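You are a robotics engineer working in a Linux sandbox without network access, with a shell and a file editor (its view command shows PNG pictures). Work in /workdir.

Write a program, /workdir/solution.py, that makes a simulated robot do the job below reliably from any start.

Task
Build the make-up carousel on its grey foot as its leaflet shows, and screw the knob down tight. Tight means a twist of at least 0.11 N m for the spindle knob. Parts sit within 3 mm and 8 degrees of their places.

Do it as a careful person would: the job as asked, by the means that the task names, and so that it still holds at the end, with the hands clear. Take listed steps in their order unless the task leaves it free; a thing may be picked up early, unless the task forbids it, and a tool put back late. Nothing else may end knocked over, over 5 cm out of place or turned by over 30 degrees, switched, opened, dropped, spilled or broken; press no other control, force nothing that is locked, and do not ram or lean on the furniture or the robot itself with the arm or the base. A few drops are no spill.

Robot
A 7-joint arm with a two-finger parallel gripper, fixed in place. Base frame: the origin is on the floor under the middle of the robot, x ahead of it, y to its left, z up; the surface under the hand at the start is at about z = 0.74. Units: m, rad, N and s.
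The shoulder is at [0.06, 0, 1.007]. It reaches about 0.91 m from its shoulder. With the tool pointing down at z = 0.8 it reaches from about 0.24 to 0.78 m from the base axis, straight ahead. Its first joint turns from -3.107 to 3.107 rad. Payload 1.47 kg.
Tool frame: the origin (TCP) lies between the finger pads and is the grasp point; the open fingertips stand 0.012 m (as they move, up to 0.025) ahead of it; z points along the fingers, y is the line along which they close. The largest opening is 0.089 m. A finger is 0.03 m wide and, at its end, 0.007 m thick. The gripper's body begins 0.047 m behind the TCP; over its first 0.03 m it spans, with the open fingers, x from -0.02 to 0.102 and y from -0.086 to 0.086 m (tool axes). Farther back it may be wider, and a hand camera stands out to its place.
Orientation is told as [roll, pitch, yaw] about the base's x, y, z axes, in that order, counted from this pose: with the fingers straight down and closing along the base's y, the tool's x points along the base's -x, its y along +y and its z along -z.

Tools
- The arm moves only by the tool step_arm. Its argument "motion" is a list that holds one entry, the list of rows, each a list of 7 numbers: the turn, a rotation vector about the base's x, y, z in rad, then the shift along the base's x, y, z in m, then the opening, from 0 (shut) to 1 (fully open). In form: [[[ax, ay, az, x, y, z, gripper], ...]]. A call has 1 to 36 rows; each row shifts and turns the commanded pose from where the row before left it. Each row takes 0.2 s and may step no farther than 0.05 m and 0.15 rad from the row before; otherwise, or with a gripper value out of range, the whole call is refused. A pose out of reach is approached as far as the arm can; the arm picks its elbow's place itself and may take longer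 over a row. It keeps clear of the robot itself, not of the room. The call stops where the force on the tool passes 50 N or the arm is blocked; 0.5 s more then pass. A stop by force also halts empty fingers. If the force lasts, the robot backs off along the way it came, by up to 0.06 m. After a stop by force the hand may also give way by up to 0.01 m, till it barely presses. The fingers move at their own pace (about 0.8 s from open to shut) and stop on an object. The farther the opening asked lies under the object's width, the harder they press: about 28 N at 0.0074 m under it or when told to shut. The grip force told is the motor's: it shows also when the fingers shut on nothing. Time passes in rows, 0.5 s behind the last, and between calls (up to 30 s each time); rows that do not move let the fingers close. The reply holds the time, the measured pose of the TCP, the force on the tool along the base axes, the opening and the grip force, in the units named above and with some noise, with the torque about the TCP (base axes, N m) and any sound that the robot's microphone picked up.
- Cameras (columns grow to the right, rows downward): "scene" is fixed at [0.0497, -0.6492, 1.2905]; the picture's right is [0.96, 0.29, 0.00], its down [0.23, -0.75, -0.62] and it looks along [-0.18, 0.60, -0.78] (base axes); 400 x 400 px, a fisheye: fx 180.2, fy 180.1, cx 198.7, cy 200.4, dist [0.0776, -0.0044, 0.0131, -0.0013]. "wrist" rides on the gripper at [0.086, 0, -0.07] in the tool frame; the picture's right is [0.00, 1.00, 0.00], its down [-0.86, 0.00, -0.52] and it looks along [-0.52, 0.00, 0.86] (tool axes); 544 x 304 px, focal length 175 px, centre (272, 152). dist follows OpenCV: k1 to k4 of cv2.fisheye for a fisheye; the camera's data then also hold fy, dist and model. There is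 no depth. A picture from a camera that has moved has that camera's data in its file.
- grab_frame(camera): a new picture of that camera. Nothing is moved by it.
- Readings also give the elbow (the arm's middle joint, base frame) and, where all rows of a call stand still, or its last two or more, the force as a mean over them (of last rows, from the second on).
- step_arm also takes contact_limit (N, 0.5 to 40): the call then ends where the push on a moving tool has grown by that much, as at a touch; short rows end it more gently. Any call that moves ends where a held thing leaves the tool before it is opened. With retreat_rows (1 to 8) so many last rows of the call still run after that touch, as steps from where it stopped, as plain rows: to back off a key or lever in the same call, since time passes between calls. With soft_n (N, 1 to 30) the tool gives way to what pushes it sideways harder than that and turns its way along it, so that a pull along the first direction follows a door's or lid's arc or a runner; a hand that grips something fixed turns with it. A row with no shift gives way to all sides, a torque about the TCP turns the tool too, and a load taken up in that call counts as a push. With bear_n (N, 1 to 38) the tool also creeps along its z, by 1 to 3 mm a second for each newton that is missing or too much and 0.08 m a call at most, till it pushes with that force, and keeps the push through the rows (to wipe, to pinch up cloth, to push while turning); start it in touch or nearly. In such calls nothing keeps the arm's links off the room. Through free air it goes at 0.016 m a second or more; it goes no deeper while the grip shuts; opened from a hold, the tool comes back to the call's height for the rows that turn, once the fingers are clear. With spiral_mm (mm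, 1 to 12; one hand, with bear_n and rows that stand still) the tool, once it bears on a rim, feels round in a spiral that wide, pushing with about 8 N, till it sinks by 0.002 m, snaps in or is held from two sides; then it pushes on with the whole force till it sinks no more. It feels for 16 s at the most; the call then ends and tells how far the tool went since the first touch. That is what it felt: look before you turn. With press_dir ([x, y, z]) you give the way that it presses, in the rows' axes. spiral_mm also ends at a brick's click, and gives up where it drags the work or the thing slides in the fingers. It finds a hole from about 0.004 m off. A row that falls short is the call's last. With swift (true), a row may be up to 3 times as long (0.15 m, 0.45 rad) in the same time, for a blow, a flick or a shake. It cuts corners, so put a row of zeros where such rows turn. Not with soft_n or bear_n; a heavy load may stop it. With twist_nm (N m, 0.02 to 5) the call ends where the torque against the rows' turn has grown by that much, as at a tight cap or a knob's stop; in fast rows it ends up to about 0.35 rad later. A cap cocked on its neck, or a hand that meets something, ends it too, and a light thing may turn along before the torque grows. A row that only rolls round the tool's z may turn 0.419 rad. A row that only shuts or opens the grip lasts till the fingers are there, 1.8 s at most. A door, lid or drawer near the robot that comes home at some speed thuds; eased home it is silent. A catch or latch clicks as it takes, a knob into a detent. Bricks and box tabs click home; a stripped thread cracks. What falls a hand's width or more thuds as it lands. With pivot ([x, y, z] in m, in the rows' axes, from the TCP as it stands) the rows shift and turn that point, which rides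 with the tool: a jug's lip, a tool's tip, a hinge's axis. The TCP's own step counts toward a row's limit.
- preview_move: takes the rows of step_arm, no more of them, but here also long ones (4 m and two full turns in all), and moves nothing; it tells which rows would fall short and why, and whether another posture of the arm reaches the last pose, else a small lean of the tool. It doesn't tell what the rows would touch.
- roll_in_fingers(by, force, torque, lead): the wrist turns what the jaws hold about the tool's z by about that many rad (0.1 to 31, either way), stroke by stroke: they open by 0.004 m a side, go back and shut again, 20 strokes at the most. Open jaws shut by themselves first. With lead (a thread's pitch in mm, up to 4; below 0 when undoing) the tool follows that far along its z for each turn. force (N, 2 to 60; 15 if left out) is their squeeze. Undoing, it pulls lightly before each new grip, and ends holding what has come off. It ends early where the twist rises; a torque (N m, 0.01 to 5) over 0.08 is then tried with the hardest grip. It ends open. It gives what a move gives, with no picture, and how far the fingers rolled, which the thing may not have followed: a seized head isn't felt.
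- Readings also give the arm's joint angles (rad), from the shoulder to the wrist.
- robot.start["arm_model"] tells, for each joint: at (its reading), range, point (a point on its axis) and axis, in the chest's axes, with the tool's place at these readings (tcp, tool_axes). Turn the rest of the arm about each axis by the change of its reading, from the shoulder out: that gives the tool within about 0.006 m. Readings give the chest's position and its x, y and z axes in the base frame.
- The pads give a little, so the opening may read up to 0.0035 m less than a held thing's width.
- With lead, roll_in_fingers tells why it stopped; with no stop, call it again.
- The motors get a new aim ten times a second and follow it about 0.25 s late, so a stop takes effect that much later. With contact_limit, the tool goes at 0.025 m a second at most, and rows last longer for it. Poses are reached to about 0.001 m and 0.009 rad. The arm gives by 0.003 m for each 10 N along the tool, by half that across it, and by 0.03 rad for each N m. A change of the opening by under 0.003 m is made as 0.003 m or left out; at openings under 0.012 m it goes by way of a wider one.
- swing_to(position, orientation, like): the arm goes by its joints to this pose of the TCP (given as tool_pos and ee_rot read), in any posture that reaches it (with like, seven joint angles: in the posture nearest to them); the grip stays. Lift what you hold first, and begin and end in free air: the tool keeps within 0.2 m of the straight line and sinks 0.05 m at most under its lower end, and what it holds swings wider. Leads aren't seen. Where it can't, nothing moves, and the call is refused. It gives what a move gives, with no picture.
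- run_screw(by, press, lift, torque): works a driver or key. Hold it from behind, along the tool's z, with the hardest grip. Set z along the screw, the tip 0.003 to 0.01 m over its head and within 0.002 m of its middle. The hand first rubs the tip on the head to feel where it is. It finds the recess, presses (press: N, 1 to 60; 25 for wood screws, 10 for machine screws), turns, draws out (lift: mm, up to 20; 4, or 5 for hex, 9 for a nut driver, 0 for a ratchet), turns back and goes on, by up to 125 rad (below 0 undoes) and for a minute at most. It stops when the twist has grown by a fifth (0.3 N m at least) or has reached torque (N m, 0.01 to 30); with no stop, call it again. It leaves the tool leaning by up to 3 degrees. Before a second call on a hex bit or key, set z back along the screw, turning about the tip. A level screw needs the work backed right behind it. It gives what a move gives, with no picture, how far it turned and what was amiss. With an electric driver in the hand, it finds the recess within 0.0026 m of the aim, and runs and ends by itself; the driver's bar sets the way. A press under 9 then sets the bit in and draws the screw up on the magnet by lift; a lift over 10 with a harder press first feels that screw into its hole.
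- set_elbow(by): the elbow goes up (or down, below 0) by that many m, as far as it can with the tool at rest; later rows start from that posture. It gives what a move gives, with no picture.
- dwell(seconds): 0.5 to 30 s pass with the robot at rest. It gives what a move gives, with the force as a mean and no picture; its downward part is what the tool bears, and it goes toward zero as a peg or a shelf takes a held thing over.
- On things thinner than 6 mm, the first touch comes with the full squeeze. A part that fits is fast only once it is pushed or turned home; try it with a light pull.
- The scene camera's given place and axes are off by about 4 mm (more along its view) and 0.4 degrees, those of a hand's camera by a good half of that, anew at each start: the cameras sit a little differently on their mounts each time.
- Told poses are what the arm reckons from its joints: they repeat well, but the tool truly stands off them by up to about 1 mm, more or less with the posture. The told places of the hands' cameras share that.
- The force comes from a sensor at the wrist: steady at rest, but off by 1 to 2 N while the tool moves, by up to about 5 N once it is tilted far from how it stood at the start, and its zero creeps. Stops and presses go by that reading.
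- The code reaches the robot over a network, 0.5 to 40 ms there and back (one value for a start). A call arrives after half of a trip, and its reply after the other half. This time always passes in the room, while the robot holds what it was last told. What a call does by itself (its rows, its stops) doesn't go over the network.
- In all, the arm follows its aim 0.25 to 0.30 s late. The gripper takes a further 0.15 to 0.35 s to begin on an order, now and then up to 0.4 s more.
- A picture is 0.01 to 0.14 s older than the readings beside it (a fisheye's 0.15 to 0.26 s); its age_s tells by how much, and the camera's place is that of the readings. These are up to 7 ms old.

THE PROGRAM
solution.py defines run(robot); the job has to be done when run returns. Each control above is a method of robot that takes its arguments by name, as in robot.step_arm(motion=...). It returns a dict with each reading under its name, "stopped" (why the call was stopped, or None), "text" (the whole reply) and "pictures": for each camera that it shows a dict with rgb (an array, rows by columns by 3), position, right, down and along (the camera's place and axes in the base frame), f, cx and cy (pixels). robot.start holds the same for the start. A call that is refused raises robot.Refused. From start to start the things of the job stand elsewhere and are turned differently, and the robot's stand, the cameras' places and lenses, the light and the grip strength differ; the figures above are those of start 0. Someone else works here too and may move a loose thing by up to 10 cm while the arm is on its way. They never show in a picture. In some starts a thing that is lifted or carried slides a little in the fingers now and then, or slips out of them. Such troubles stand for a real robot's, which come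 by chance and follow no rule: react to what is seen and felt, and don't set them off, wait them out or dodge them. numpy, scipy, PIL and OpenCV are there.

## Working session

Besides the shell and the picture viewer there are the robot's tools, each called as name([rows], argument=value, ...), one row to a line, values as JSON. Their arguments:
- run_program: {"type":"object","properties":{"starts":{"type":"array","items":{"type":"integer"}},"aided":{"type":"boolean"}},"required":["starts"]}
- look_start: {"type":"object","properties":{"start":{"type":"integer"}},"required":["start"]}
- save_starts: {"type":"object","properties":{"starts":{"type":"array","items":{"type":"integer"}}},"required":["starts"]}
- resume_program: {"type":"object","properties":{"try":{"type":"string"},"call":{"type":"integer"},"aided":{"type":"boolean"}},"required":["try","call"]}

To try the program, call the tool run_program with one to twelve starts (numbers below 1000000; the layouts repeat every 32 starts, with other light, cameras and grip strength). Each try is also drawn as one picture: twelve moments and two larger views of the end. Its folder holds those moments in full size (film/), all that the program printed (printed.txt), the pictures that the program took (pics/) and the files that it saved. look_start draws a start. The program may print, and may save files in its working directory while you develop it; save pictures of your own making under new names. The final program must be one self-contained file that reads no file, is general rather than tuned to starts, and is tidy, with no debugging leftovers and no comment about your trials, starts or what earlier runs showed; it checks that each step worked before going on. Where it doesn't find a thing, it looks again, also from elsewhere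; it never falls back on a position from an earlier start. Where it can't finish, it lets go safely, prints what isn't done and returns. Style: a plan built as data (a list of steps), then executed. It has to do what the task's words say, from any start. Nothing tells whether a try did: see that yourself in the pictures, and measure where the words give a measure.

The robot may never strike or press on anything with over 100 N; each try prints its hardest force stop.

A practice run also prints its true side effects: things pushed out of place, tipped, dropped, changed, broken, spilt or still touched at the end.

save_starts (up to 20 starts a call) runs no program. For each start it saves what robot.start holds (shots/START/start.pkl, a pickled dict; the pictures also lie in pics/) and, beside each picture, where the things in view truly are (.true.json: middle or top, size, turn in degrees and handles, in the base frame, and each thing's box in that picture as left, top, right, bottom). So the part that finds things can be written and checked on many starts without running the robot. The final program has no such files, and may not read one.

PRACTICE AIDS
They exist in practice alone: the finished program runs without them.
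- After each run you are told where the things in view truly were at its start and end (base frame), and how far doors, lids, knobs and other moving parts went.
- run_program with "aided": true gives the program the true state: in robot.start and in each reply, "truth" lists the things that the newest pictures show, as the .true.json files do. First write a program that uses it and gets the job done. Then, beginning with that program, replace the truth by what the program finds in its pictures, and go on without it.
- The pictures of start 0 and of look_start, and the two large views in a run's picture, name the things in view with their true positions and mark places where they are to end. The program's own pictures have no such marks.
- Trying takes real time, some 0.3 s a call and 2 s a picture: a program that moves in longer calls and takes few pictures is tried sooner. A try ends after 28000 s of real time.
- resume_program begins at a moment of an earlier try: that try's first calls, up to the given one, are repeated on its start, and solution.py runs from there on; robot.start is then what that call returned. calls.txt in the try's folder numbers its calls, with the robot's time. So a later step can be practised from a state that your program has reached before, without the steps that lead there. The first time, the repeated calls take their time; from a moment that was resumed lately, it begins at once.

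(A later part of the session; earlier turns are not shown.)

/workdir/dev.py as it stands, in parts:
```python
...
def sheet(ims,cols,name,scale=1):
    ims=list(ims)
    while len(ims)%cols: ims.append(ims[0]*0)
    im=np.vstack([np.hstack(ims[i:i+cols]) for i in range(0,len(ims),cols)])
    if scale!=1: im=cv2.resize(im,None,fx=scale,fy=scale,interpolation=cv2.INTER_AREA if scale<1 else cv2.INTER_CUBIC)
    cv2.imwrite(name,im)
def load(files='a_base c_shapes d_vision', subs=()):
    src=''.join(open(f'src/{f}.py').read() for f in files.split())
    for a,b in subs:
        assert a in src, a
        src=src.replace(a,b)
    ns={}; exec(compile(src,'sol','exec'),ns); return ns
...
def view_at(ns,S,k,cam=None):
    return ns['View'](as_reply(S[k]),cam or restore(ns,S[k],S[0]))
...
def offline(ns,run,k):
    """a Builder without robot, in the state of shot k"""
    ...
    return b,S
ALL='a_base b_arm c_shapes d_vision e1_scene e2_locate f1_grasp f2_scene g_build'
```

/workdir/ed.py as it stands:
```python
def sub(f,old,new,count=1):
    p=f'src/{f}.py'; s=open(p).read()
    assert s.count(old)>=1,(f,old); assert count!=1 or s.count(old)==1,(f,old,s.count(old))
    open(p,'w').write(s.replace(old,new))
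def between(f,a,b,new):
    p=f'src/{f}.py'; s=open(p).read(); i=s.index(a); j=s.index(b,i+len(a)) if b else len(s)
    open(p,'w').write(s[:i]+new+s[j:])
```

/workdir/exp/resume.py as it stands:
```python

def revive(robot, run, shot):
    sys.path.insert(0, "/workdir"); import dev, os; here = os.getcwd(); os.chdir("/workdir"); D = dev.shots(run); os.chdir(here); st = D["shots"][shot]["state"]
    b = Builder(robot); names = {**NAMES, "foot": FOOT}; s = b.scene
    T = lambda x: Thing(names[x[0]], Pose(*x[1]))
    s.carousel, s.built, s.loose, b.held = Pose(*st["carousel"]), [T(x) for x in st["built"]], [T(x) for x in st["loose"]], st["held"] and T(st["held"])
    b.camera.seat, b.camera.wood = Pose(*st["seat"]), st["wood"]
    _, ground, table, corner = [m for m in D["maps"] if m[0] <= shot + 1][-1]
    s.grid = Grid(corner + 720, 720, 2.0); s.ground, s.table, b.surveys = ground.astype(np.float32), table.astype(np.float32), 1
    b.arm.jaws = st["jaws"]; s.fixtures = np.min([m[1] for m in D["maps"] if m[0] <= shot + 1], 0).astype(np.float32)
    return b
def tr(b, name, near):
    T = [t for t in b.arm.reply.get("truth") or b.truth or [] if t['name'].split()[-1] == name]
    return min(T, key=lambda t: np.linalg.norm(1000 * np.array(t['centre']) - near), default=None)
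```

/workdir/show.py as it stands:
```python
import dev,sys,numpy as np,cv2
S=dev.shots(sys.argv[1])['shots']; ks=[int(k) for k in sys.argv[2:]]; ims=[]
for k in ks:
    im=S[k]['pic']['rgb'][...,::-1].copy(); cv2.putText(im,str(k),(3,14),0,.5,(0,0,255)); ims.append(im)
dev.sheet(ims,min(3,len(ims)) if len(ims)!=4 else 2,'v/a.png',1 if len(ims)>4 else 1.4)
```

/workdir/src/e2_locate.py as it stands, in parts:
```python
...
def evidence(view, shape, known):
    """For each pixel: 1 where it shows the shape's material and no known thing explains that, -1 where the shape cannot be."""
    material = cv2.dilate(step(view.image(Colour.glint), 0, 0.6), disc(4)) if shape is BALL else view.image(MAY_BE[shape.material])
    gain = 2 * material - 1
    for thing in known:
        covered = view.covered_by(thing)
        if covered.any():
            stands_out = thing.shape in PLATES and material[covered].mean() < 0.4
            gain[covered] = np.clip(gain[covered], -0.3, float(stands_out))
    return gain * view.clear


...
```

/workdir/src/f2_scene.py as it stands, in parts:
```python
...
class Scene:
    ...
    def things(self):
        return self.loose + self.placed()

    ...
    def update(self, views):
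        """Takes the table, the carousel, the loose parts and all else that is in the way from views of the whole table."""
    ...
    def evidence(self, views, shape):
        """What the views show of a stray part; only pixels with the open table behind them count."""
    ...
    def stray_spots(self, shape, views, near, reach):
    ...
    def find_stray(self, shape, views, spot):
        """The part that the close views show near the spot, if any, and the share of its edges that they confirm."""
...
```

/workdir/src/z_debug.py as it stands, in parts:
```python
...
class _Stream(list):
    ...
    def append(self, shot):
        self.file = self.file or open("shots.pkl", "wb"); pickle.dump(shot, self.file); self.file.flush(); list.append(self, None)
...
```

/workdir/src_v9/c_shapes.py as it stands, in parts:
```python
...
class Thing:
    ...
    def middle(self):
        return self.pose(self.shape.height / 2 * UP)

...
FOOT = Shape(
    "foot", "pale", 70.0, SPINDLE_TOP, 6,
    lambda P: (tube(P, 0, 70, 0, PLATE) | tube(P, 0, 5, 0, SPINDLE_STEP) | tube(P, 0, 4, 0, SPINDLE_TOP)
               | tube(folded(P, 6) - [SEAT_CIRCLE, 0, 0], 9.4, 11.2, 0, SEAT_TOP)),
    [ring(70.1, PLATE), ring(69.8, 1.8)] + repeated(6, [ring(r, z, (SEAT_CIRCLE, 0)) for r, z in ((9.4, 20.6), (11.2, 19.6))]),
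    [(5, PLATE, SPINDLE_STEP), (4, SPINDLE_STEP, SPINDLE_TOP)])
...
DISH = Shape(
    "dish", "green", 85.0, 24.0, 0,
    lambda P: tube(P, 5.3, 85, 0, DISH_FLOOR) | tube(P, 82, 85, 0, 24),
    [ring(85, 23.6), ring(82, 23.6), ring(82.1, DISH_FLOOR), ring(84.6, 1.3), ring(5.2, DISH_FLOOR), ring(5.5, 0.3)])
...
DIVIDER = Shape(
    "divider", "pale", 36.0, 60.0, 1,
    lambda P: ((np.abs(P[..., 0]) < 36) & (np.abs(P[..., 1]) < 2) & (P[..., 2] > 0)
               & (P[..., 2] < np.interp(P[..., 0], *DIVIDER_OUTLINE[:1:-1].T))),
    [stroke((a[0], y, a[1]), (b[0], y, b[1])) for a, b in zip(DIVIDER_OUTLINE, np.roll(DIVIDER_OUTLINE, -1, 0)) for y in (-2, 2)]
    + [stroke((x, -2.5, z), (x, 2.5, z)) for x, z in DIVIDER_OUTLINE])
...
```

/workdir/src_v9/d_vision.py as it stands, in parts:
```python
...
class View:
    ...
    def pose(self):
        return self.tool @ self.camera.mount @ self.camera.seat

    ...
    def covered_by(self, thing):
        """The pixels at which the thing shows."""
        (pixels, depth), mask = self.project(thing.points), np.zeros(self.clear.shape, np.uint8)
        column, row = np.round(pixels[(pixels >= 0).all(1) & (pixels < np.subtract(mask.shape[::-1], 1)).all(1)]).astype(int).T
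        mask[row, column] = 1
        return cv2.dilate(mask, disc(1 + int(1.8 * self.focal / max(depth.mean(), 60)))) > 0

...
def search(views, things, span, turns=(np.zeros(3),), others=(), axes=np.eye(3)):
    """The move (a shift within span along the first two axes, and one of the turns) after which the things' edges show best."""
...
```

run_program(starts=[362,363,364,365,366,367], aided=true)

```text
start 362: the program ran to its end; ended at 2177 s after 1369 calls; force stops 0; side effects: none; picture: runs/057_start362/film.png
truly, at the start (base frame, m): carousel foot middle [0.165, 0.544, 0.812], turned -75.0 degrees; turntable dish middle [-0.023, 0.442, 0.752], turned 0.0 degrees; grooved column middle [0.426, 0.494, 0.785], turned -29.0 degrees; dish divider middle [0.342, 0.633, 0.775], turned -92.0 degrees; dish divider middle [0.382, 0.632, 0.775], turned -92.0 degrees; dish divider middle [0.422, 0.631, 0.775], turned -92.0 degrees; dish divider middle [0.462, 0.629, 0.775], turned -92.0 degrees; cup deck middle [-0.034, 0.635, 0.748], turned -3.0 degrees; brush cup middle [0.147, 0.41, 0.762], turned 1.0 degrees; brush cup middle [0.526, 0.682, 0.762], turned 46.0 degrees; brush cup middle [0.29, 0.477, 0.762], turned 168.0 degrees; brush cup middle [0.226, 0.666, 0.762], turned -100.0 degrees; bearing ball middle [0.307, 0.551, 0.748], turned 104.0 degrees; bearing ball middle [0.413, 0.42, 0.748], turned 69.0 degrees; bearing ball middle [0.465, 0.431, 0.748], turned -77.0 degrees; bearing ball middle [0.514, 0.427, 0.748], turned 63.0 degrees
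truly, at the end (base frame, m): turntable dish middle [0.117, 0.583, 0.78], turned -18.0 degrees; grooved column middle [0.118, 0.583, 0.817], turned 39.0 degrees; dish divider middle [0.082, 0.555, 0.802], turned -141.0 degrees; dish divider middle [0.152, 0.612, 0.802], turned 41.0 degrees; dish divider middle [0.147, 0.548, 0.802], turned -51.0 degrees; cup deck middle [-0.034, 0.635, 0.748], turned -3.0 degrees; brush cup middle [0.147, 0.41, 0.762], turned 1.0 degrees; brush cup middle [0.526, 0.682, 0.762], turned 46.0 degrees; brush cup middle [0.29, 0.477, 0.762], turned 168.0 degrees; brush cup middle [0.562, 0.37, 0.762], turned -79.0 degrees; spindle knob middle [0.178, 0.345, 0.753], turned 149.0 degrees; ball block middle [0.37, 0.36, 0.746], turned 0.0 degrees

start 363: the program ran to its end; ended at 1410 s after 870 calls; force stops 0; side effects: none; picture: runs/057_start363/film.png
truly, at the start (base frame, m): carousel foot middle [0.328, 0.532, 0.812], turned -48.0 degrees; turntable dish middle [0.132, 0.613, 0.752], turned -42.0 degrees; grooved column middle [0.628, 0.301, 0.785], turned -109.0 degrees; dish divider middle [0.533, 0.48, 0.775], turned -135.0 degrees; dish divider middle [0.561, 0.451, 0.775], turned -135.0 degrees; dish divider middle [0.59, 0.423, 0.775], turned -135.0 degrees; dish divider middle [0.618, 0.395, 0.775], turned -135.0 degrees; cup deck middle [0.257, 0.766, 0.748], turned -47.0 degrees; brush cup middle [0.229, 0.453, 0.762], turned 141.0 degrees; brush cup middle [0.477, 0.401, 0.762], turned -171.0 degrees; brush cup middle [0.534, 0.336, 0.762], turned 117.0 degrees; brush cup middle [0.503, 0.24, 0.762], turned -10.0 degrees; bearing ball middle [0.301, 0.664, 0.748], turned -23.0 degrees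; bearing ball middle [0.449, 0.51, 0.748], turned 14.0 degrees; bearing ball middle [0.188, 0.503, 0.748], turned -178.0 degrees; bearing ball middle [0.392, 0.352, 0.748], turned -39.0 degrees
truly, at the end (base frame, m): carousel foot middle [0.328, 0.532, 0.812], turned -48.0 degrees; turntable dish middle [0.328, 0.532, 0.78], turned -60.0 degrees; grooved column middle [0.327, 0.532, 0.817], turned -74.0 degrees; dish divider middle [0.504, 0.508, 0.753], turned -24.0 degrees; dish divider middle [0.284, 0.518, 0.802], turned -162.0 degrees; dish divider middle [0.372, 0.546, 0.802], turned 18.0 degrees; cup deck middle [0.257, 0.766, 0.748], turned -47.0 degrees; brush cup middle [0.229, 0.453, 0.762], turned 141.0 degrees; brush cup middle [0.477, 0.401, 0.762], turned -171.0 degrees; brush cup middle [0.534, 0.336, 0.762], turned 117.0 degrees; brush cup middle [0.503, 0.24, 0.762], turned -10.0 degrees; spindle collar middle [0.707, 0.332, 0.745], turned 56.0 degrees; spindle knob middle [0.619, 0.269, 0.753], turned 167.0 degrees; ball block middle [0.375, 0.276, 0.746], turned -45.0 degrees
gave up, as a pose was out of reach
not done: divider 4 into its groove

start 364: the program ran to its end; ended at 1051 s after 652 calls; force stops 0; side effects: none; picture: runs/057_start364/film.png
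truly, at the start (base frame, m): carousel foot middle [0.126, 0.463, 0.812], turned 0.0 degrees; turntable dish middle [-0.084, 0.388, 0.752], turned 1.0 degrees; grooved column middle [0.493, 0.56, 0.785], turned 27.0 degrees; dish divider middle [0.275, 0.577, 0.775], turned -78.0 degrees; dish divider middle [0.314, 0.585, 0.775], turned -78.0 degrees; dish divider middle [0.353, 0.593, 0.775], turned -78.0 degrees; dish divider middle [0.392, 0.602, 0.775], turned -78.0 degrees; cup deck middle [-0.063, 0.607, 0.748], turned -14.0 degrees; brush cup middle [0.234, 0.4, 0.762], turned 85.0 degrees; brush cup middle [0.504, 0.308, 0.762], turned 158.0 degrees; brush cup middle [0.295, 0.376, 0.762], turned -30.0 degrees; brush cup middle [0.176, 0.592, 0.762], turned 57.0 degrees; bearing ball middle [0.123, 0.359, 0.748], turned 109.0 degrees; spindle collar middle [0.428, 0.441, 0.745], turned 164.0 degrees; spindle knob middle [0.076, 0.303, 0.753], turned -78.0 degrees
truly, at the end (base frame, m): carousel foot middle [0.126, 0.463, 0.812], turned 0.0 degrees; turntable dish middle [0.126, 0.462, 0.78], turned -17.0 degrees; grooved column middle [0.127, 0.462, 0.817], turned 46.0 degrees; dish divider middle [0.094, 0.495, 0.802], turned 134.0 degrees; dish divider middle [0.158, 0.495, 0.802], turned 46.0 degrees; dish divider middle [0.159, 0.43, 0.802], turned -45.0 degrees; dish divider middle [0.094, 0.43, 0.802], turned -135.0 degrees; cup deck middle [-0.063, 0.607, 0.748], turned -14.0 degrees; brush cup middle [0.234, 0.4, 0.762], turned 85.0 degrees; brush cup middle [0.504, 0.308, 0.762], turned 158.0 degrees; brush cup middle [0.295, 0.376, 0.762], turned -30.0 degrees; brush cup middle [0.176, 0.592, 0.762], turned 57.0 degrees; spindle collar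 middle [0.428, 0.441, 0.745], turned 164.0 degrees; spindle knob middle [0.076, 0.303, 0.753], turned -78.0 degrees; ball block middle [0.32, 0.31, 0.746], turned 0.0 degrees; divider block middle [0.333, 0.589, 0.748], turned 12.0 degrees

start 365: the program ran to its end; ended at 3673 s after 2123 calls; force stops 0; side effects: none; picture: runs/057_start365/film.png
truly, at the start (base frame, m): carousel foot middle [0.274, 0.546, 0.812], turned 131.0 degrees; turntable dish middle [0.058, 0.591, 0.752], turned 133.0 degrees; grooved column middle [0.158, 0.479, 0.785], turned 96.0 degrees; dish divider middle [0.459, 0.478, 0.775], turned -136.0 degrees; dish divider middle [0.487, 0.449, 0.775], turned -136.0 degrees; dish divider middle [0.514, 0.42, 0.775], turned -136.0 degrees; dish divider middle [0.542, 0.392, 0.775], turned -136.0 degrees; cup deck middle [0.21, 0.726, 0.748], turned -52.0 degrees; brush cup middle [0.442, 0.247, 0.762], turned 16.0 degrees; brush cup middle [0.511, 0.132, 0.762], turned -134.0 degrees; brush cup middle [0.339, 0.325, 0.762], turned 68.0 degrees; brush cup middle [0.587, 0.312, 0.762], turned 122.0 degrees; bearing ball middle [0.411, 0.594, 0.748], turned -40.0 degrees; bearing ball middle [0.347, 0.669, 0.748], turned -161.0 degrees; bearing ball middle [0.318, 0.414, 0.748], turned 76.0 degrees; spindle collar middle [0.625, 0.463, 0.745], turned 157.0 degrees
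truly, at the end (base frame, m): turntable dish middle [0.341, 0.505, 0.78], turned 94.0 degrees; grooved column middle [0.34, 0.505, 0.817], turned 106.0 degrees; dish divider middle [0.146, 0.579, 0.77], turned -97.0 degrees; dish divider middle [0.386, 0.518, 0.786], turned 105.0 degrees; dish divider middle [0.326, 0.548, 0.802], turned 109.0 degrees; dish divider middle [0.297, 0.491, 0.802], turned -161.0 degrees; cup deck middle [0.21, 0.726, 0.748], turned -52.0 degrees; brush cup middle [0.442, 0.247, 0.762], turned 16.0 degrees; brush cup middle [0.511, 0.132, 0.762], turned -134.0 degrees; brush cup middle [0.339, 0.325, 0.762], turned 68.0 degrees; brush cup middle [0.587, 0.312, 0.762], turned 122.0 degrees; spindle collar middle [0.625, 0.463, 0.745], turned 157.0 degrees; spindle knob middle [0.242, 0.416, 0.753], turned 8.0 degrees; ball block middle [0.304, 0.276, 0.746], turned -45.0 degrees; divider block middle [0.5, 0.435, 0.748], turned -46.0 degrees
gave up, as stopped in row 29: the held thing left the tool; the commanded pose is now the measured one
not done: divider 2 into its groove
gave up, as no divider is to be seen
not done: divider 4 into its groove

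start 366: the program ran to its end; ended at 1456 s after 876 calls; force stops 0; side effects: none; picture: runs/057_start366/film.png
truly, at the start (base frame, m): carousel foot middle [0.379, -0.156, 0.812], turned 87.0 degrees; turntable dish middle [0.307, 0.046, 0.752], turned -89.0 degrees; grooved column middle [0.386, -0.291, 0.785], turned -23.0 degrees; dish divider middle [0.482, -0.309, 0.775], turned -169.0 degrees; dish divider middle [0.49, -0.348, 0.775], turned -169.0 degrees; dish divider middle [0.498, -0.387, 0.775], turned -169.0 degrees; dish divider middle [0.505, -0.426, 0.775], turned -169.0 degrees; cup deck middle [0.533, 0.046, 0.748], turned -92.0 degrees; brush cup middle [0.323, -0.472, 0.762], turned -165.0 degrees; brush cup middle [0.343, -0.385, 0.762], turned -52.0 degrees; brush cup middle [0.617, -0.417, 0.762], turned 105.0 degrees; brush cup middle [0.28, -0.598, 0.762], turned -170.0 degrees; bearing ball middle [0.523, -0.079, 0.748], turned 138.0 degrees; bearing ball middle [0.485, -0.079, 0.748], turned 165.0 degrees; bearing ball middle [0.212, -0.103, 0.748], turned 129.0 degrees; bearing ball middle [0.288, -0.528, 0.748], turned -93.0 degrees
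truly, at the end (base frame, m): carousel foot middle [0.379, -0.156, 0.812], turned 87.0 degrees; turntable dish middle [0.38, -0.156, 0.78], turned -119.0 degrees; grooved column middle [0.38, -0.156, 0.817], turned 20.0 degrees; dish divider middle [0.422, -0.14, 0.802], turned 20.0 degrees; dish divider middle [0.338, -0.172, 0.802], turned -159.0 degrees; dish divider middle [0.396, -0.199, 0.802], turned -68.0 degrees; dish divider middle [0.364, -0.113, 0.802], turned 109.0 degrees; cup deck middle [0.533, 0.046, 0.748], turned -92.0 degrees; brush cup middle [0.323, -0.472, 0.762], turned -165.0 degrees; brush cup middle [0.343, -0.385, 0.762], turned -52.0 degrees; brush cup middle [0.617, -0.417, 0.762], turned 105.0 degrees; brush cup middle [0.279, -0.598, 0.762], turned -170.0 degrees; spindle collar middle [0.509, -0.224, 0.745], turned 143.0 degrees; spindle knob middle [0.318, -0.283, 0.753], turned -118.0 degrees; divider block middle [0.494, -0.367, 0.748], turned -79.0 degrees; ball block middle [0.26, -0.37, 0.746], turned -90.0 degrees

start 367: the program ran to its end; ended at 1372 s after 840 calls; force stops 0; side effects: none; picture: runs/057_start367/film.png
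truly, at the start (base frame, m): carousel foot middle [0.409, -0.118, 0.812], turned -95.0 degrees; turntable dish middle [0.318, 0.127, 0.752], turned 18.0 degrees; grooved column middle [0.416, -0.295, 0.785], turned 142.0 degrees; dish divider middle [0.557, -0.229, 0.775], turned 178.0 degrees; dish divider middle [0.556, -0.269, 0.775], turned 178.0 degrees; dish divider middle [0.555, -0.309, 0.775], turned 178.0 degrees; dish divider middle [0.554, -0.349, 0.775], turned 178.0 degrees; cup deck middle [0.531, 0.088, 0.748], turned -82.0 degrees; brush cup middle [0.349, -0.237, 0.762], turned -168.0 degrees; brush cup middle [0.366, -0.398, 0.762], turned 133.0 degrees; brush cup middle [0.254, -0.51, 0.762], turned 32.0 degrees; brush cup middle [0.433, -0.378, 0.762], turned -118.0 degrees; bearing ball middle [0.521, -0.141, 0.748], turned 16.0 degrees; bearing ball middle [0.425, -0.511, 0.748], turned 98.0 degrees; bearing ball middle [0.361, -0.33, 0.748], turned -151.0 degrees; bearing ball middle [0.46, -0.442, 0.748], turned 125.0 degrees
truly, at the end (base frame, m): carousel foot middle [0.409, -0.118, 0.812], turned -95.0 degrees; turntable dish middle [0.409, -0.119, 0.78], turned -29.0 degrees; grooved column middle [0.409, -0.119, 0.817], turned -147.0 degrees; dish divider middle [0.447, -0.094, 0.802], turned 32.0 degrees; dish divider middle [0.371, -0.143, 0.802], turned -148.0 degrees; dish divider middle [0.434, -0.157, 0.802], turned -57.0 degrees; dish divider middle [0.384, -0.08, 0.802], turned 122.0 degrees; cup deck middle [0.531, 0.088, 0.748], turned -82.0 degrees; brush cup middle [0.349, -0.237, 0.762], turned -168.0 degrees; brush cup middle [0.366, -0.398, 0.762], turned 133.0 degrees; brush cup middle [0.254, -0.51, 0.762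], turned 32.0 degrees; brush cup middle [0.433, -0.378, 0.762], turned -118.0 degrees; spindle collar middle [0.535, -0.491, 0.745], turned 164.0 degrees; spindle knob middle [0.298, -0.021, 0.753], turned 162.0 degrees; divider block middle [0.555, -0.289, 0.748], turned -92.0 degrees; ball block middle [0.26, -0.32, 0.746], turned -90.0 degrees
```

```bash
cd /workdir && cat > dl2.sh <<'E'
#!/bin/bash
# ./dl2.sh RUN FROM
grep -E "stray|TROUBLE|LOST|STEP|lowered|draw|set down|touched|^cpu|Error" runs/$1/log.txt | sed -n "/STEP $2/,\$p" | grep -v "forced drop" | sed -e 's/ r\[[^]]*\]//' -e 's/  */ /g' -e 's/^\[[0-9]* \(#[0-9]*\) c[0-9]*\]/\1/' -e 's/\(stray .*\] [01]\.[0-9]*\) \[[^]]*\]/\1/' -e '/set down/s/ | err.*//' -e 's/\(LOST [a-z]*\).*/\1/' -e 's/\([0-9]\{3\}\)\.[0-9]*/\1/g' | cut -c1-${3:-110} | uniq
E
chmod +x dl2.sh; ./dl2.sh 057_start363 "divider 3" 230; tail -qn1 runs/057*/log.txt; ./dl2.sh 057_start365 "divider 2" | head -70
```

```text
#70 STEP divider 3 into its groove
#73 STEP dropped at [527 474 849] from axis 208
#74 LOST divider
#80 stray divider [531 484 745 ] 0.32 | err [-0.3 3.3 -0. ] mytilt 0 yaw 1 tilt 4
#83 stray divider [529 481 745 ] 0.31 | err [-2.4 0.6 0. ] mytilt 0 yaw 1 tilt 4
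#86 stray divider [669 456 742] 0.22 | err [121 16.3 -7.8] mytilt 35 yaw -97 tilt 0
#99 TROUBLE the divider is not in the fingers || []
#100 LOST divider
#106 stray divider [529 481 745 ] 0.31 | err [-2.8 0.5 0. ] mytilt 0 yaw 1 tilt 4
#109 stray divider [531 483 745 ] 0.33 | err [-0.5 3. 0. ] mytilt 0 yaw 0 tilt 4
#112 stray divider [564 455 745 ] 0.00 | err [ 3. 4.7 -0. ] mytilt 0 yaw -8 tilt 0
#128 lowered -0.40
#129 STEP divider 4 into its groove
#132 STEP dropped at [447 485 860] from axis 128
#133 LOST divider
#139 stray divider [491 480 754] 0.43 | err [-0.1 -0.8 -0.6] mytilt 94 yaw -0 tilt 95
#153 set down knob [618 268 740]
#153 TROUBLE the divider may have shifted || []
#159 stray divider [490 480 754] 0.42 | err [-0.5 -0.6 -0.3] mytilt 94 yaw 0 tilt 95
#170 TROUBLE a pose was out of reach || ['out of reach, approached as far as the arm can: row 32 (row 32: the arm is stretched; short by 0.021 m and 0.0 rad)']
#181 TROUBLE a pose was out of reach || ['out of reach, approached as far as the arm can: row 20 (row 20: the arm is stretched; short by 0.021 m and 0.0 rad)']
#192 TROUBLE a pose was out of reach || ['out of reach, approached as far as the arm can: row 30 (row 30: the arm is stretched; short by 0.022 m and 0.0 rad)']
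#203 TROUBLE a pose was out of reach || ['out of reach, approached as far as the arm can: row 20 (row 20: the arm is stretched; short by 0.021 m and 0.0 rad)']
#203 STEP FAILED
cpu 167 rss 386
cpu 237 rss 386
cpu 167 rss 386
cpu 90 rss 390
cpu 498 rss 435
cpu 140 rss 386
cpu 151 rss 385
#166 STEP divider 2 into its groove
#169 STEP dropped at [504 429 982] from axis 181
#170 LOST divider
#176 stray divider [492 402 758] 0.29 | err [ 0.1 0.8 -0.1] mytilt 90 yaw 0 tilt 90
#179 stray divider [491 402 758 ] 0.38 | err [-0.3 0.1 -0.5] mytilt 90 yaw -0 tilt 90
#182 stray divider [417 484 745 ] 0.07 | err [ 30. -30.7 -11. ] mytilt 0 yaw 40 tilt 66
#199 stray divider [509 404 782] 0.14 | err [10.6 3.6 4.3] mytilt 130 yaw -17 tilt 90
#202 stray divider [425 486 740 ] 0.08 | err [ 38.5 -28.6 -16. ] mytilt 0 yaw 59 tilt 66
#204 stray divider [1002 291 757 ] 0.10 | err [ 480 -107 28. ] mytilt 0 yaw -147 tilt 90
#207 stray divider [385 493 740 ] 0.11 | err [ -1.9 -21.8 -16. ] mytilt 0 yaw 96 tilt 66
#210 stray divider [ 597 -102 745 ] 0.11 | err [ 75.7 -501 16. ] mytilt 0 yaw 47 tilt 90
#215 lowered 22.30
#215 set down divider [124 572 740]
#215 TROUBLE the divider does not go in || []
#221 stray divider [510 403 783] 0.14 | err [10.9 3.6 4.6] mytilt 131 yaw -17 tilt 90
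#224 stray divider [427 523 763] 0.08 | err [ 39.6 -17. -5.7] mytilt 56 yaw -141 tilt 66
#241 stray divider [498 411 765] 0.17 | err [ 4.5 6.1 -3.3] mytilt 109 yaw -13 tilt 90
#244 stray divider [378 505 797] 0.09 | err [ 15.3 -19.3 28.3] mytilt 57 yaw -146 tilt 66
#247 stray divider [ 708 -213 906] 0.06 | err [ 164 -592 142] mytilt 98 yaw -55 tilt 90
#250 stray divider [375 528 745 ] 0.15 | err [-11.6 12.7 -11. ] mytilt 0 yaw 124 tilt 66
#253 stray divider [568 -68.78 745 ] 0.09 | err [ 46.5 -467 16. ] mytilt 0 yaw 45 tilt 90
#258 lowered 21.60
#258 set down divider [124 572 740]
#258 TROUBLE the divider does not go in || []
#264 stray divider [497 413 765] 0.00 | err [ 3.5 7. -1.7] mytilt 106 yaw -14 tilt 90
#267 stray divider [458 490 757 ] 0.08 | err [ 71.1 -26.6 1. ] mytilt 0 yaw -118 tilt 66
#284 stray divider [513 409 784] 0.10 | err [12.2 5.7 4.2] mytilt 136 yaw -20 tilt 90
#287 stray divider [422 487 830] 0.14 | err [ 7. -26.2 36. ] mytilt 106 yaw 27 tilt 66
#290 stray divider [429 530 763] 0.08 | err [ 20.7 -7.3 -24.2] mytilt 93 yaw 31 tilt 66
#293 stray divider [ 574 -122 740 ] 0.07 | err [ 52.5 -521 11. ] mytilt 0 yaw -53 tilt 90
#296 stray divider [391 541 802] 0.16 | err [-0.8 0.5 -0.8] mytilt 124 yaw -48 tilt 66
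#301 lowered 23.00
#301 set down divider [634 112 740]
#301 TROUBLE the divider does not go in || []
#307 stray divider [512 399 788] 0.15 | err [11. 1.8 7.6] mytilt 137 yaw -24 tilt 90
#310 stray divider [381 502 788] 0.13 | err [ 14.6 -20.1 23.2] mytilt 46 yaw -159 tilt 66
#327 stray divider [512 409 789 ] 0.09 | err [10.1 4.2 8.9] mytilt 136 yaw -21 tilt 90
#330 stray divider [426 523 765 ] 0.08 | err [ 39.6 -18.3 -5.6] mytilt 61 yaw 42 tilt 66
#333 stray divider [392 515 772 ] 0.08 | err [ 5.4 -0.2 16. ] mytilt 0 yaw 60 tilt 66
#336 stray divider [ 619 -121 740 ] 0.09 | err [ -14.6 -233 0. ] mytilt 0 yaw 115 tilt 1
#339 stray divider [973 172 881] 0.08 | err [316 41.8 115] mytilt 82 yaw -177 tilt 1
#344 lowered 21.90
#344 set down divider [126 576 740]
#344 TROUBLE the divider does not go in || []
#350 stray divider [425 523 767] 0.08 | err [ 40.8 -21.6 -2.7] mytilt 64 yaw 48 tilt 69
#353 stray divider [512 400 799] 0.14 | err [11.7 3. 18.6] mytilt 136 yaw 159 tilt 90
#370 stray divider [523 630 757 ] 0.16 | err [136 112 4. ] mytilt 0 yaw 3 tilt 69
#373 stray divider [512 410 791] 0.12 | err [10.7 5.4 12.2] mytilt 134 yaw -18 tilt 90
#376 stray divider [427 518 768] 0.08 | err [ 43.7 -26.9 -4.2] mytilt 69 yaw -125 tilt 69
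#379 stray divider [ 604 -152 740 ] 0.07 | err [ 82.3 -551 11. ] mytilt 0 yaw -55 tilt 90
#382 stray divider [374 530 740 ] 0.12 | err [-12.6 12.2 -13. ] mytilt 0 yaw 124 tilt 69
#387 lowered 22.90
#387 TROUBLE stopped in row 29: the held thing left the tool; the commanded pose is now the measured one || ['
#387 STEP FAILED
#387 STEP divider 3 into its groove
#387 STEP dropped at [229 531 879] from axis 114
#388 LOST divider
#402 set down divider [628 140 742]
#402 TROUBLE the divider is only half turned over || []
#408 stray divider [627 140 742] 0.44 | err [-0.1 -0. 0.2] mytilt 90 yaw -0 tilt 90
#422 set down divider [636 108 740]
#427 lowered 0.30
#428 STEP divider 4 into its groove
#428 TROUBLE no divider is to be seen || []
#439 TROUBLE no divider is to be seen || []
#450 TROUBLE no divider is to be seen || []
#461 TROUBLE no divider is to be seen || []
#472 TROUBLE no divider is to be seen || []
#483 TROUBLE no divider is to be seen || []
#483 STEP FAILED
```

```bash
cd /workdir && sed -n '/#159/,/#181/p' runs/057_start363/log.txt | cut -c1-200; python show.py 057_start365 180 181 182 200 201 202
```

```text
[1151 #159 c711] stray divider [490.83 480.26 754.93] r[-1.664, 0.161, -0.518] 0.42 [507.92 499.17 758.  ] | err [-0.5 -0.6 -0.3] mytilt 94 yaw 0 tilt 95
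   refused swing_to [-0.15  0.31  1.07] it found no way there; nothing moved
[1194 #170 c745] surveyed missing {} moved [] carousel [327.6  531.67 740.  ] r[-0.0, -0.0, 1.872]
[1218 #170 c747] TROUBLE a pose was out of reach || ['out of reach, approached as far as the arm can: row 32 (row 32: the arm is stretched; short by 0.021 m and 0.0 rad)']
[1258 #181 c783] surveyed missing {} moved [] carousel [327.57 531.9  740.  ] r[-0.0, -0.0, 1.877]
```

View /workdir/v/a.png

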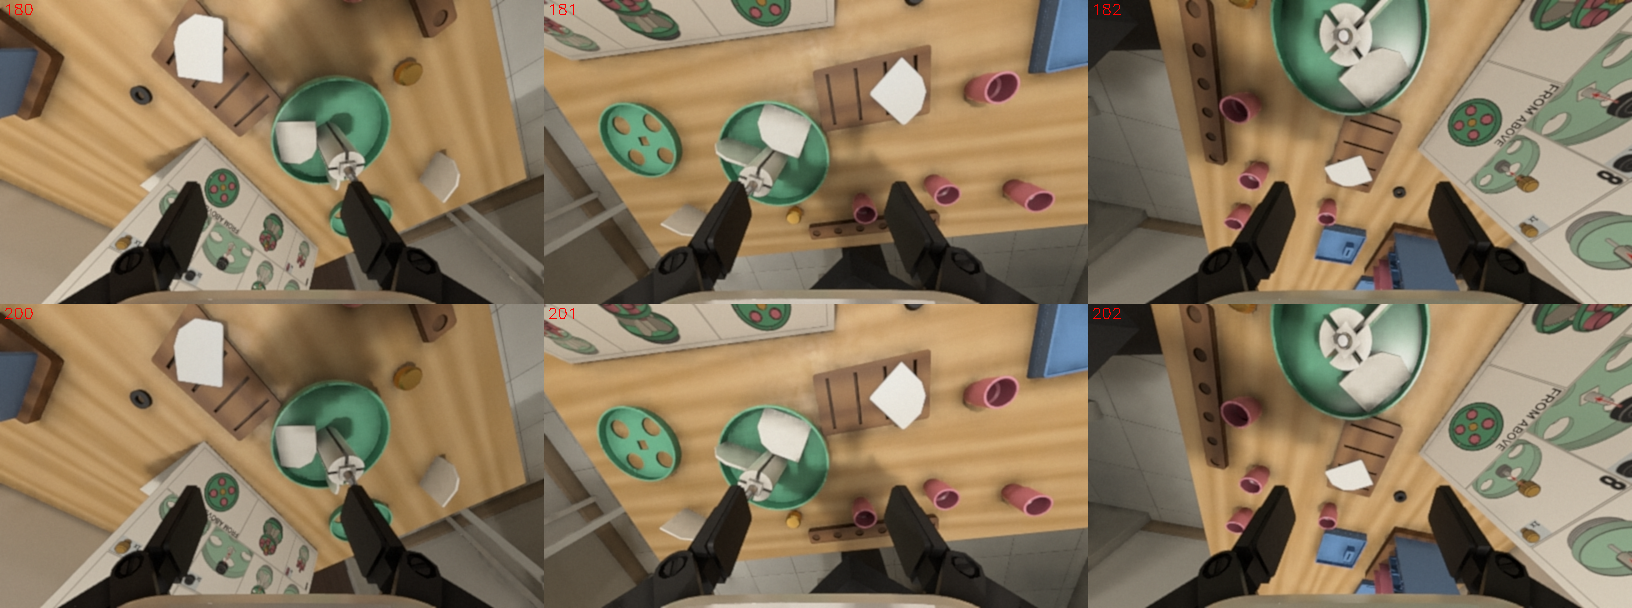

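```bash
cd /workdir && ./dl2.sh 057_start365 "divider 1" 140 | sed -n 1,22p; cat > t70.py <<'E'
import dev,sys,numpy as np
ns=dev.load(dev.ALL); globals().update({k:v for k,v in ns.items() if not k.startswith('__')})
b,S=dev.offline(ns,'057_start365',182); s=b.scene
V=[dev.view_at(ns,S,j,b.camera) for j in (180,181,182)]
print([(t.shape.name,t.middle.round()) for t in s.things() if t.shape is DIVIDER])
G=s.evidence(V,DIVIDER); ims=[]
for v,g in zip(V,G): ims.append(cv2.cvtColor(np.uint8(127+127*g),cv2.COLOR_GRAY2BGR))
dev.sheet(ims,3,'v/a.png')
print([x.round() for x in islice(s.stray_spots(DIVIDER,V,np.array([400,500,760.]),170),3)])
th,sup=s.find_stray(DIVIDER,V,np.array([386,518,786.])); print(th.middle,np.degrees(th.pose.tilt),sup)
E
python t70.py
```

```text
#81 STEP divider 1 into its groove
#84 STEP dropped at [456 477 828] from axis 133
#88 lowered 20.00
#88 set down divider [114 580 740]
#88 TROUBLE the divider does not go in || []
#104 lowered 18.40
#104 TROUBLE stopped in row 8: the held thing left the tool; the commanded pose is now the measured one || ['stopped in row 8: the held thin
#105 LOST divider
#111 stray divider [509 562 760] 0.15 | err [128 55.3 2.7] mytilt 20 yaw 22 tilt 66
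#128 stray divider [539 543 797] 0.11 | err [ 7.9 147 19.5] mytilt 96 yaw -172 tilt 0
#131 stray divider [398 517 772] 0.43 | err [0.5 1.8 0.7] mytilt 62 yaw -1 tilt 66
#131 draw 13.15 [33.81 9.06 0. ] True
#131 TROUBLE the divider is out of the hand's reach || []
#137 stray divider [483 585 790] 0.14 | err [113 47.1 14.1] mytilt 72 yaw 61 tilt 66
#154 stray divider [378 529 757 ] 0.18 | err [-8.6 14.3 1. ] mytilt 0 yaw 122 tilt 66
#157 stray divider [587 -87.11 745 ] 0.09 | err [ 45.3 -479 0. ] mytilt 0 yaw -83 tilt 0
#160 stray divider [423 489 789] 0.08 | err [11.6 -9.2 1.5] mytilt 93 yaw -34 tilt 66
#165 lowered 0.10
#166 STEP divider 2 into its groove
#169 STEP dropped at [504 429 982] from axis 181
#170 LOST divider
#176 stray divider [492 402 758] 0.29 | err [ 0.1 0.8 -0.1] mytilt 90 yaw 0 tilt 90
[('divider', array([114., 580., 770.])), ('divider', array([330., 549., 802.]))]
[array([516., 388., 758.]), array([552., 432., 743.]), array([484., 436., 823.])]
[407.30308394 514.28260736 785.89758713] 51.446868636184746 0.1308160790350034
```

View /workdir/v/a.png

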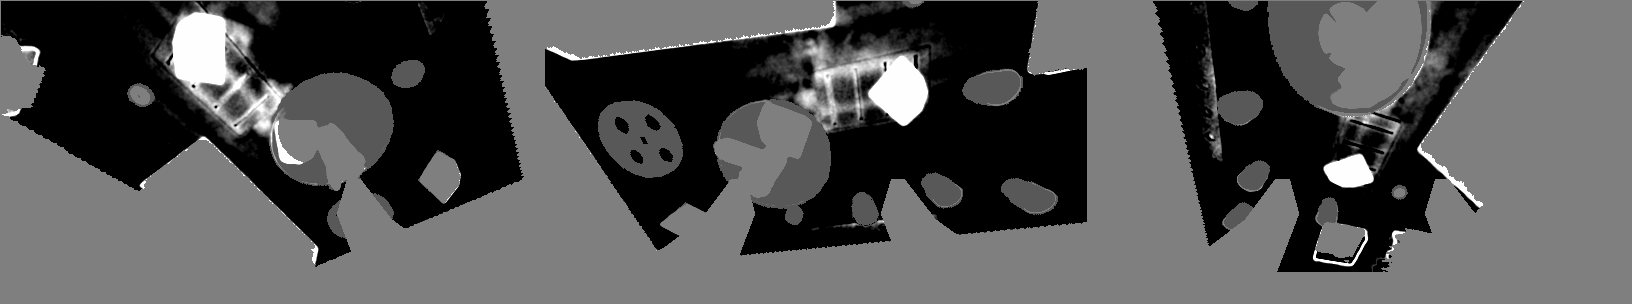

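```bash
cd /workdir && cat > e.py <<'E'
from ed import *
sub('e2_locate','''    gain = 2 * material - 1
    for thing in known:
        covered = view.covered_by(thing)
''','''    gain, behind_dish = 2 * material - 1, np.any([view.covered_by(thing) for thing in known if thing.shape is DISH], 0)
    for thing in known:
        covered = view.covered_by(thing) & ~(behind_dish & (thing.shape is FOOT))
''')
E
python e.py; python t70.py; sed -n '/#81 .*STEP divider 1/,/#105/p' runs/057_start365/log.txt | sed -e 's/ r\[[^]]*\]//' -e 's/  */ /g' -e 's/^\[[0-9]* \(#[0-9]*\) c[0-9]*\]/\1/' | cut -c1-130
```

```text
[('divider', array([114., 580., 770.])), ('divider', array([330., 549., 802.]))]
[array([516., 388., 758.]), array([552., 432., 743.]), array([484., 436., 823.])]
[385.62007435 510.49819007 785.83536741] 96.83052789169535 0.23500707165506862
#81 STEP divider 1 into its groove
#81 STEP divider 1 into its groove
#82 sight divider [460.86 475.8 745. ] 0.22 | err [ 1.9 -2.2 -0. ] mytilt 0 yaw -3 tilt 0
#83 sight divider [458.9 479.1 745. ] 0.34 | err [-0.1 1.1 -0. ] mytilt 0 yaw 0 tilt 0
#84 gripped divider [-9.78 0.14 62.19] 0.31 | err [-0.3 1.1 0. ] mytilt 0 yaw -0 tilt 0
#84 STEP dropped at [456. 477. 828.] from axis 133
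#84 TROUBLE forced drop || []
#86 seat cost 1.46
#87 carousel [325.77 501.13 740. ] 0.44 | err [-0.2 1.1 0.5] mytilt 0 yaw 1 tilt 0
#88 level 78.40 True 79.70 [-0.38 -0.13 -0.22] [0.11, 0.03, 0.01]
#88 level 63.40 True 64.30 [-0.31 -0.15 -0.35] [0.12, 0.05, 0.01]
#88 level 26 True 27.10 [-0.23 -0.67 -0.28] [0.09, 0.06, 0.02]
#88 level 24 True 24.60 [-0.16 0.04 0.13] [0.11, 0.08, 0.0]
#88 level -1.00 False 20.00 [-0.24 -0.11 1.39] [0.14, 0.06, 0.02]
#88 lowered 20.00
#88 set down divider [114. 580. 740.] | err [-203. 32. -123.] mytilt 0 yaw 169 tilt 1
#88 TROUBLE the divider does not go in || []
 refused swing_to [-0.13 0.33 1.07] it found no way there; nothing moved
#99 surveyed missing {} moved [] carousel [325.58 501.43 740. ]
#100 sight divider [486.18 450.33 745. ] 0.32 | err [-0.8 1.3 0. ] mytilt 0 yaw 1 tilt 0
#101 sight divider [486.29 450.19 745. ] 0.36 | err [-0.7 1.2 -0. ] mytilt 0 yaw -0 tilt 0
#102 gripped divider [-0.48 0. 60.47] 0.39 | err [ 0.1 0.5 -0. ] mytilt 0 yaw -0 tilt 0
#102 seat cost 8.38
#103 carousel [325.36 501.75 740. ] 0.52 | err [-0.6 0.7 0.5] mytilt 0 yaw -0 tilt 0
#104 level 78.40 True 79.40 [-0.18 0.26 0.16] [0.01, 0.01, 0.02]
#104 level 63.40 True 64.30 [-0.15 0.42 -0.16] [-0.01, 0.02, 0.01]
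#104 level 26 False 35.20 [ 0.47 -1.75 1. ] [-0.07, 0.02, 0.02]
#104 level 26 True 25.00 [-0.08 -1.05 -0.68] [-0.11, 0.0, 0.02]
#104 level 24 True 23.60 [-0.03 0.22 -0.15] [0.04, 0.03, 0.01]
#104 level -1.00 False 18.40 [-0.22 0.35 0.79] [-0.03, 0.01, 0.02]
#104 lowered 18.40
#104 TROUBLE stopped in row 8: the held thing left the tool; the commanded pose is now the measured one || ['stopped in row 8: the
#105 LOST divider [-0.48 0. 60.47] [384. 508. 909.47] r[-2.623, 1.729, -0.004] 
```

```bash
cd /workdir && cat > t71.py <<'E'
import glob,re,sys,collections,numpy as np
C=collections.Counter(); 
for f in sorted(glob.glob('runs/04[4-8]*/log.txt')+glob.glob('runs/05[07]*/log.txt')):
    step=''; g=c=cost=''
    for l in open(f):
        if ' STEP ' in l and 'dropped' not in l: step=l.split('STEP')[1].split()[0:2]
        if step and step[0]=='divider':
            if ' gripped ' in l: g=l
            if '] carousel' in l: c=l
            if 'seat cost' in l: cost=l.split()[-1]
            if ' lowered ' in l:
                x=float(l.split()[-1]); k='ok' if x<2.5 else 'low' if x<16 else 'rim' if x<23.5 else 'mid' if x<80 else 'top'; C[k]+=1
                if k in('rim','low'):
                    E=lambda s:(re.search(r'err (\[[^]]*\])',s) or [0,''])[1]
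                    print(f[5:8],f[14:17],step[1],x,'cost',cost,'held',re.search(r'divider (\[[^]]*\])',g)[1],E(g),'car',E(c))
print(C)
E
python t71.py
```

```text
045 256 2 5.3 cost 1.16 held [ 0.36 -0.17 60.2 ] [ 0.5  0.1 -0. ] car [0.5 0.1 0.5]
046 320 1 5.0 cost 1.41 held [-0.59  0.3  60.5 ] [-1.3 -0.3  0. ] car [-1.3 -1.3  0.5]
046 323 3 4.1 cost 1.15 held [-0.44  0.01 60.6 ] [0.6 0.2 0. ] car [-0.   0.2  0.5]
046 324 1 19.6 cost 1.40 held [ 0.09 -0.01 60.8 ] [ 0. -0. -0.] car [0.4 0.3 0.5]
046 324 1 19.7 cost 1.40 held [ 0.09 -0.01 60.8 ] [ 0. -0. -0.] car [0.4 0.3 0.5]
046 324 4 3.0 cost 1.11 held [ 0.08  0.14 60.7 ] [ 0.6 -0.4 -0. ] car [-0.1 -0.7  0.5]
046 325 2 2.9 cost 3.11 held [ 0.35 -0.18 60.6 ] [-0.2 -0.8  0. ] car [ 0.3 -0.   0.5]
046 325 3 11.1 cost 1.12 held [-0.26 -0.02 60.5 ] [-0.1 -0.5 -0. ] car [0.4 0.4 0.5]
046 329 3 16.7 cost 1.22 held [-19.72  -0.03  62.06] [-0.5 10.1  0. ] car [ 0.1 -0.   0.5]
046 331 4 4.6 cost 3.19 held [-10.41   0.07  62.61] [0.5 0.5 0. ] car [-0.5 -0.2  0.5]
047 332 2 3.2 cost 1.11 held [ 0.14  0.14 60.7 ] [-0.3 -0.5 -0. ] car [ 0.6 -0.2  0.5]
047 332 4 17.0 cost 0.33 held [-18.83  -0.12  60.98] [ 0.  -0.2  0. ] car [ 0.4 -0.3  0.5]
047 337 2 4.5 cost 1.17 held [-0.14 -0.22 60.3 ] [ 0.2 -0.7  0. ] car [ 1.3 -0.1  0.5]
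048 332 4 19.2 cost 1.37 held [-0.33  0.03 60.46] [-0.3  2.6 -0. ] car [-0.2 -0.3  0.5]
048 345 3 6.0 cost 1.32 held [-0.36  0.01 60.25] [ 0.5 -1.4  0. ] car [-0.2 -0.3  0.5]
048 350 3 15.0 cost 1.12 held [ 0.19  0.   60.8 ] [ 1.5  0.3 -0. ] car [0.5 1.8 0.5]
048 352 4 12.8 cost 1.16 held [-0.59 -0.09 60.41] [ 1.2  0.1 -0. ] car [ 0.7 -0.6  0.5]
050 358 2 21.1 cost 1.58 held [-9.69  0.03 61.63] [-0.3 -0.6  0. ] car [ 1.  -0.5  0.5]
050 358 3 7.8 cost 1.09 held [-0.32  0.19 60.1 ] [-0.7 -0.6  0. ] car [49.2 12.7 14.5]
050 358 3 7.6 cost 1.09 held [ 0.48 -0.11 59.79] [-0.3  0.3 -0. ] car [32.1 21.3 25.5]
050 360 2 6.1 cost 7.02 held [-0.01 -0.02 60.36] [0.1 1.  0. ] car [0.4 0.6 0.5]
050 360 3 20.3 cost 1.12 held [-0.33  0.06 60.26] [ 0.1  0.7 -0. ] car [-0.7  1.   0.5]
050 361 3 7.1 cost 3.30 held [10.27  0.04 62.26] [-0.6  0.9  0. ] car [0.6 1.2 0.5]
057 362 1 6.0 cost 6.37 held [-10.41  -0.05  62.72] [ 0.1  0.1 -0. ] car [-0.1 -0.4  0.5]
057 362 2 5.1 cost 1.59 held [ 9.97 -0.21 62.39] [ 0.2 -0.2 -0. ] car [-0.4 -0.4  0.5]
057 362 3 5.6 cost 1.35 held [-0.23 -0.01 60.51] [-0.1 -0.1  0. ] car [0.7 0.3 0.5]
057 365 1 20.0 cost 1.46 held [-9.78  0.14 62.19] [-0.3  1.1  0. ] car [-0.2  1.1  0.5]
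057 365 1 18.4 cost 8.38 held [-0.48  0.   60.47] [ 0.1  0.5 -0. ] car [-0.6  0.7  0.5]
057 365 2 22.3 cost 6.35 held [-0.03 -0.01 60.57] [-1.   1.2 -0. ] car [0.3 0.3 0.5]
057 365 2 21.6 cost 11.37 held [ 0.06 -0.09 59.87] [-0.7  0.7  0. ] car [0.1 1.1 0.5]
057 365 2 23.0 cost 16.37 held [ 0.24  0.06 60.57] [-0.9  0.3 -0. ] car [0.5 0.7 0.5]
057 365 2 21.9 cost 21.37 held [-0.38 -0.02 60.47] [0.5 1.  0. ] car [1.  0.6 0.5]
057 365 2 22.9 cost 26.37 held [-0.24  0.   60.57] [-0.5  0.1 -0. ] car [ 0.4  0.5 -1.5]
057 366 2 20.3 cost 1.09 held [ 9.34  0.22 62.47] [ 0.2  0.7 -0. ] car [ 0.  -0.2  0.5]
Counter({'ok': 172, 'low': 19, 'top': 16, 'rim': 15, 'mid': 3})
```

```bash
cd /workdir && ls && wc -l src/* && cat build.sh && cat final.py
```

```text
build.sh
data
dev.py
dl.sh
dl2.sh
e.py
e0.pkl
e1.py
e2.py
e3.py
ed.py
exp
final.py
geo.py
geo2.py
lib0.py
mk.sh
pics
runs
shots
show.py
solution.py
src
src_v1
src_v2
src_v3
src_v4
src_v5
src_v6
src_v7
src_v8
src_v9
start0
summ.py
t1.py
t10.py
t11.py
t12.py
t13.py
t14.py
t15.py
t16.py
t17.py
t18.py
t19.py
t2.py
t20.py
t21.py
t22.py
t23.py
t24.py
t25.py
t26.py
t27.py
t28.py
t29.py
t3.py
t30.py
t31.py
t32.py
t33.py
t34.py
t35.py
t36.py
t37.py
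t38.py
t39.py
t4.py
t40.py
t41.py
t42.py
t43.py
t44.py
t45.py
t46.py
t47.py
t48.py
t49.py
t5.py
t50.py
t51.py
t52.py
t53.py
t54.py
t55.py
t56.py
t57.py
t58.py
t59.py
t6.py
t60.py
t61.py
t62.py
t63.py
t64.py
t65.py
t66.py
t67.py
t68.py
t69.py
t7.py
t70.py
t71.py
t8.py
t9.py
v
   121 src/a_base.py
   144 src/b_arm.py
   181 src/c_shapes.py
   311 src/d_vision.py
   121 src/e1_scene.py
   113 src/e2_locate.py
   155 src/f1_grasp.py
   268 src/f2_scene.py
   693 src/g_build.py
    81 src/z_debug.py
  2188 total
#!/bin/bash
# ./build.sh [final | exp FILE]
cd /workdir
cat src/[a-y]*.py > solution.py
[ "$1" = final ] || cat src/z_debug.py >> solution.py
[ "$1" = exp ] && cat exp/resume.py $2 >> solution.py
python -c "import solution"
import re,glob
s=''.join(open(f).read() for f in sorted(glob.glob('src/[a-y]*.py')))
s=s.replace('    def note(self, *what):\n        pass\n\n','')
s=re.sub(r'^ *(if touched: )?self\.note\(".*\n','',s,flags=re.M)
open('solution.py','w').write(s)
```

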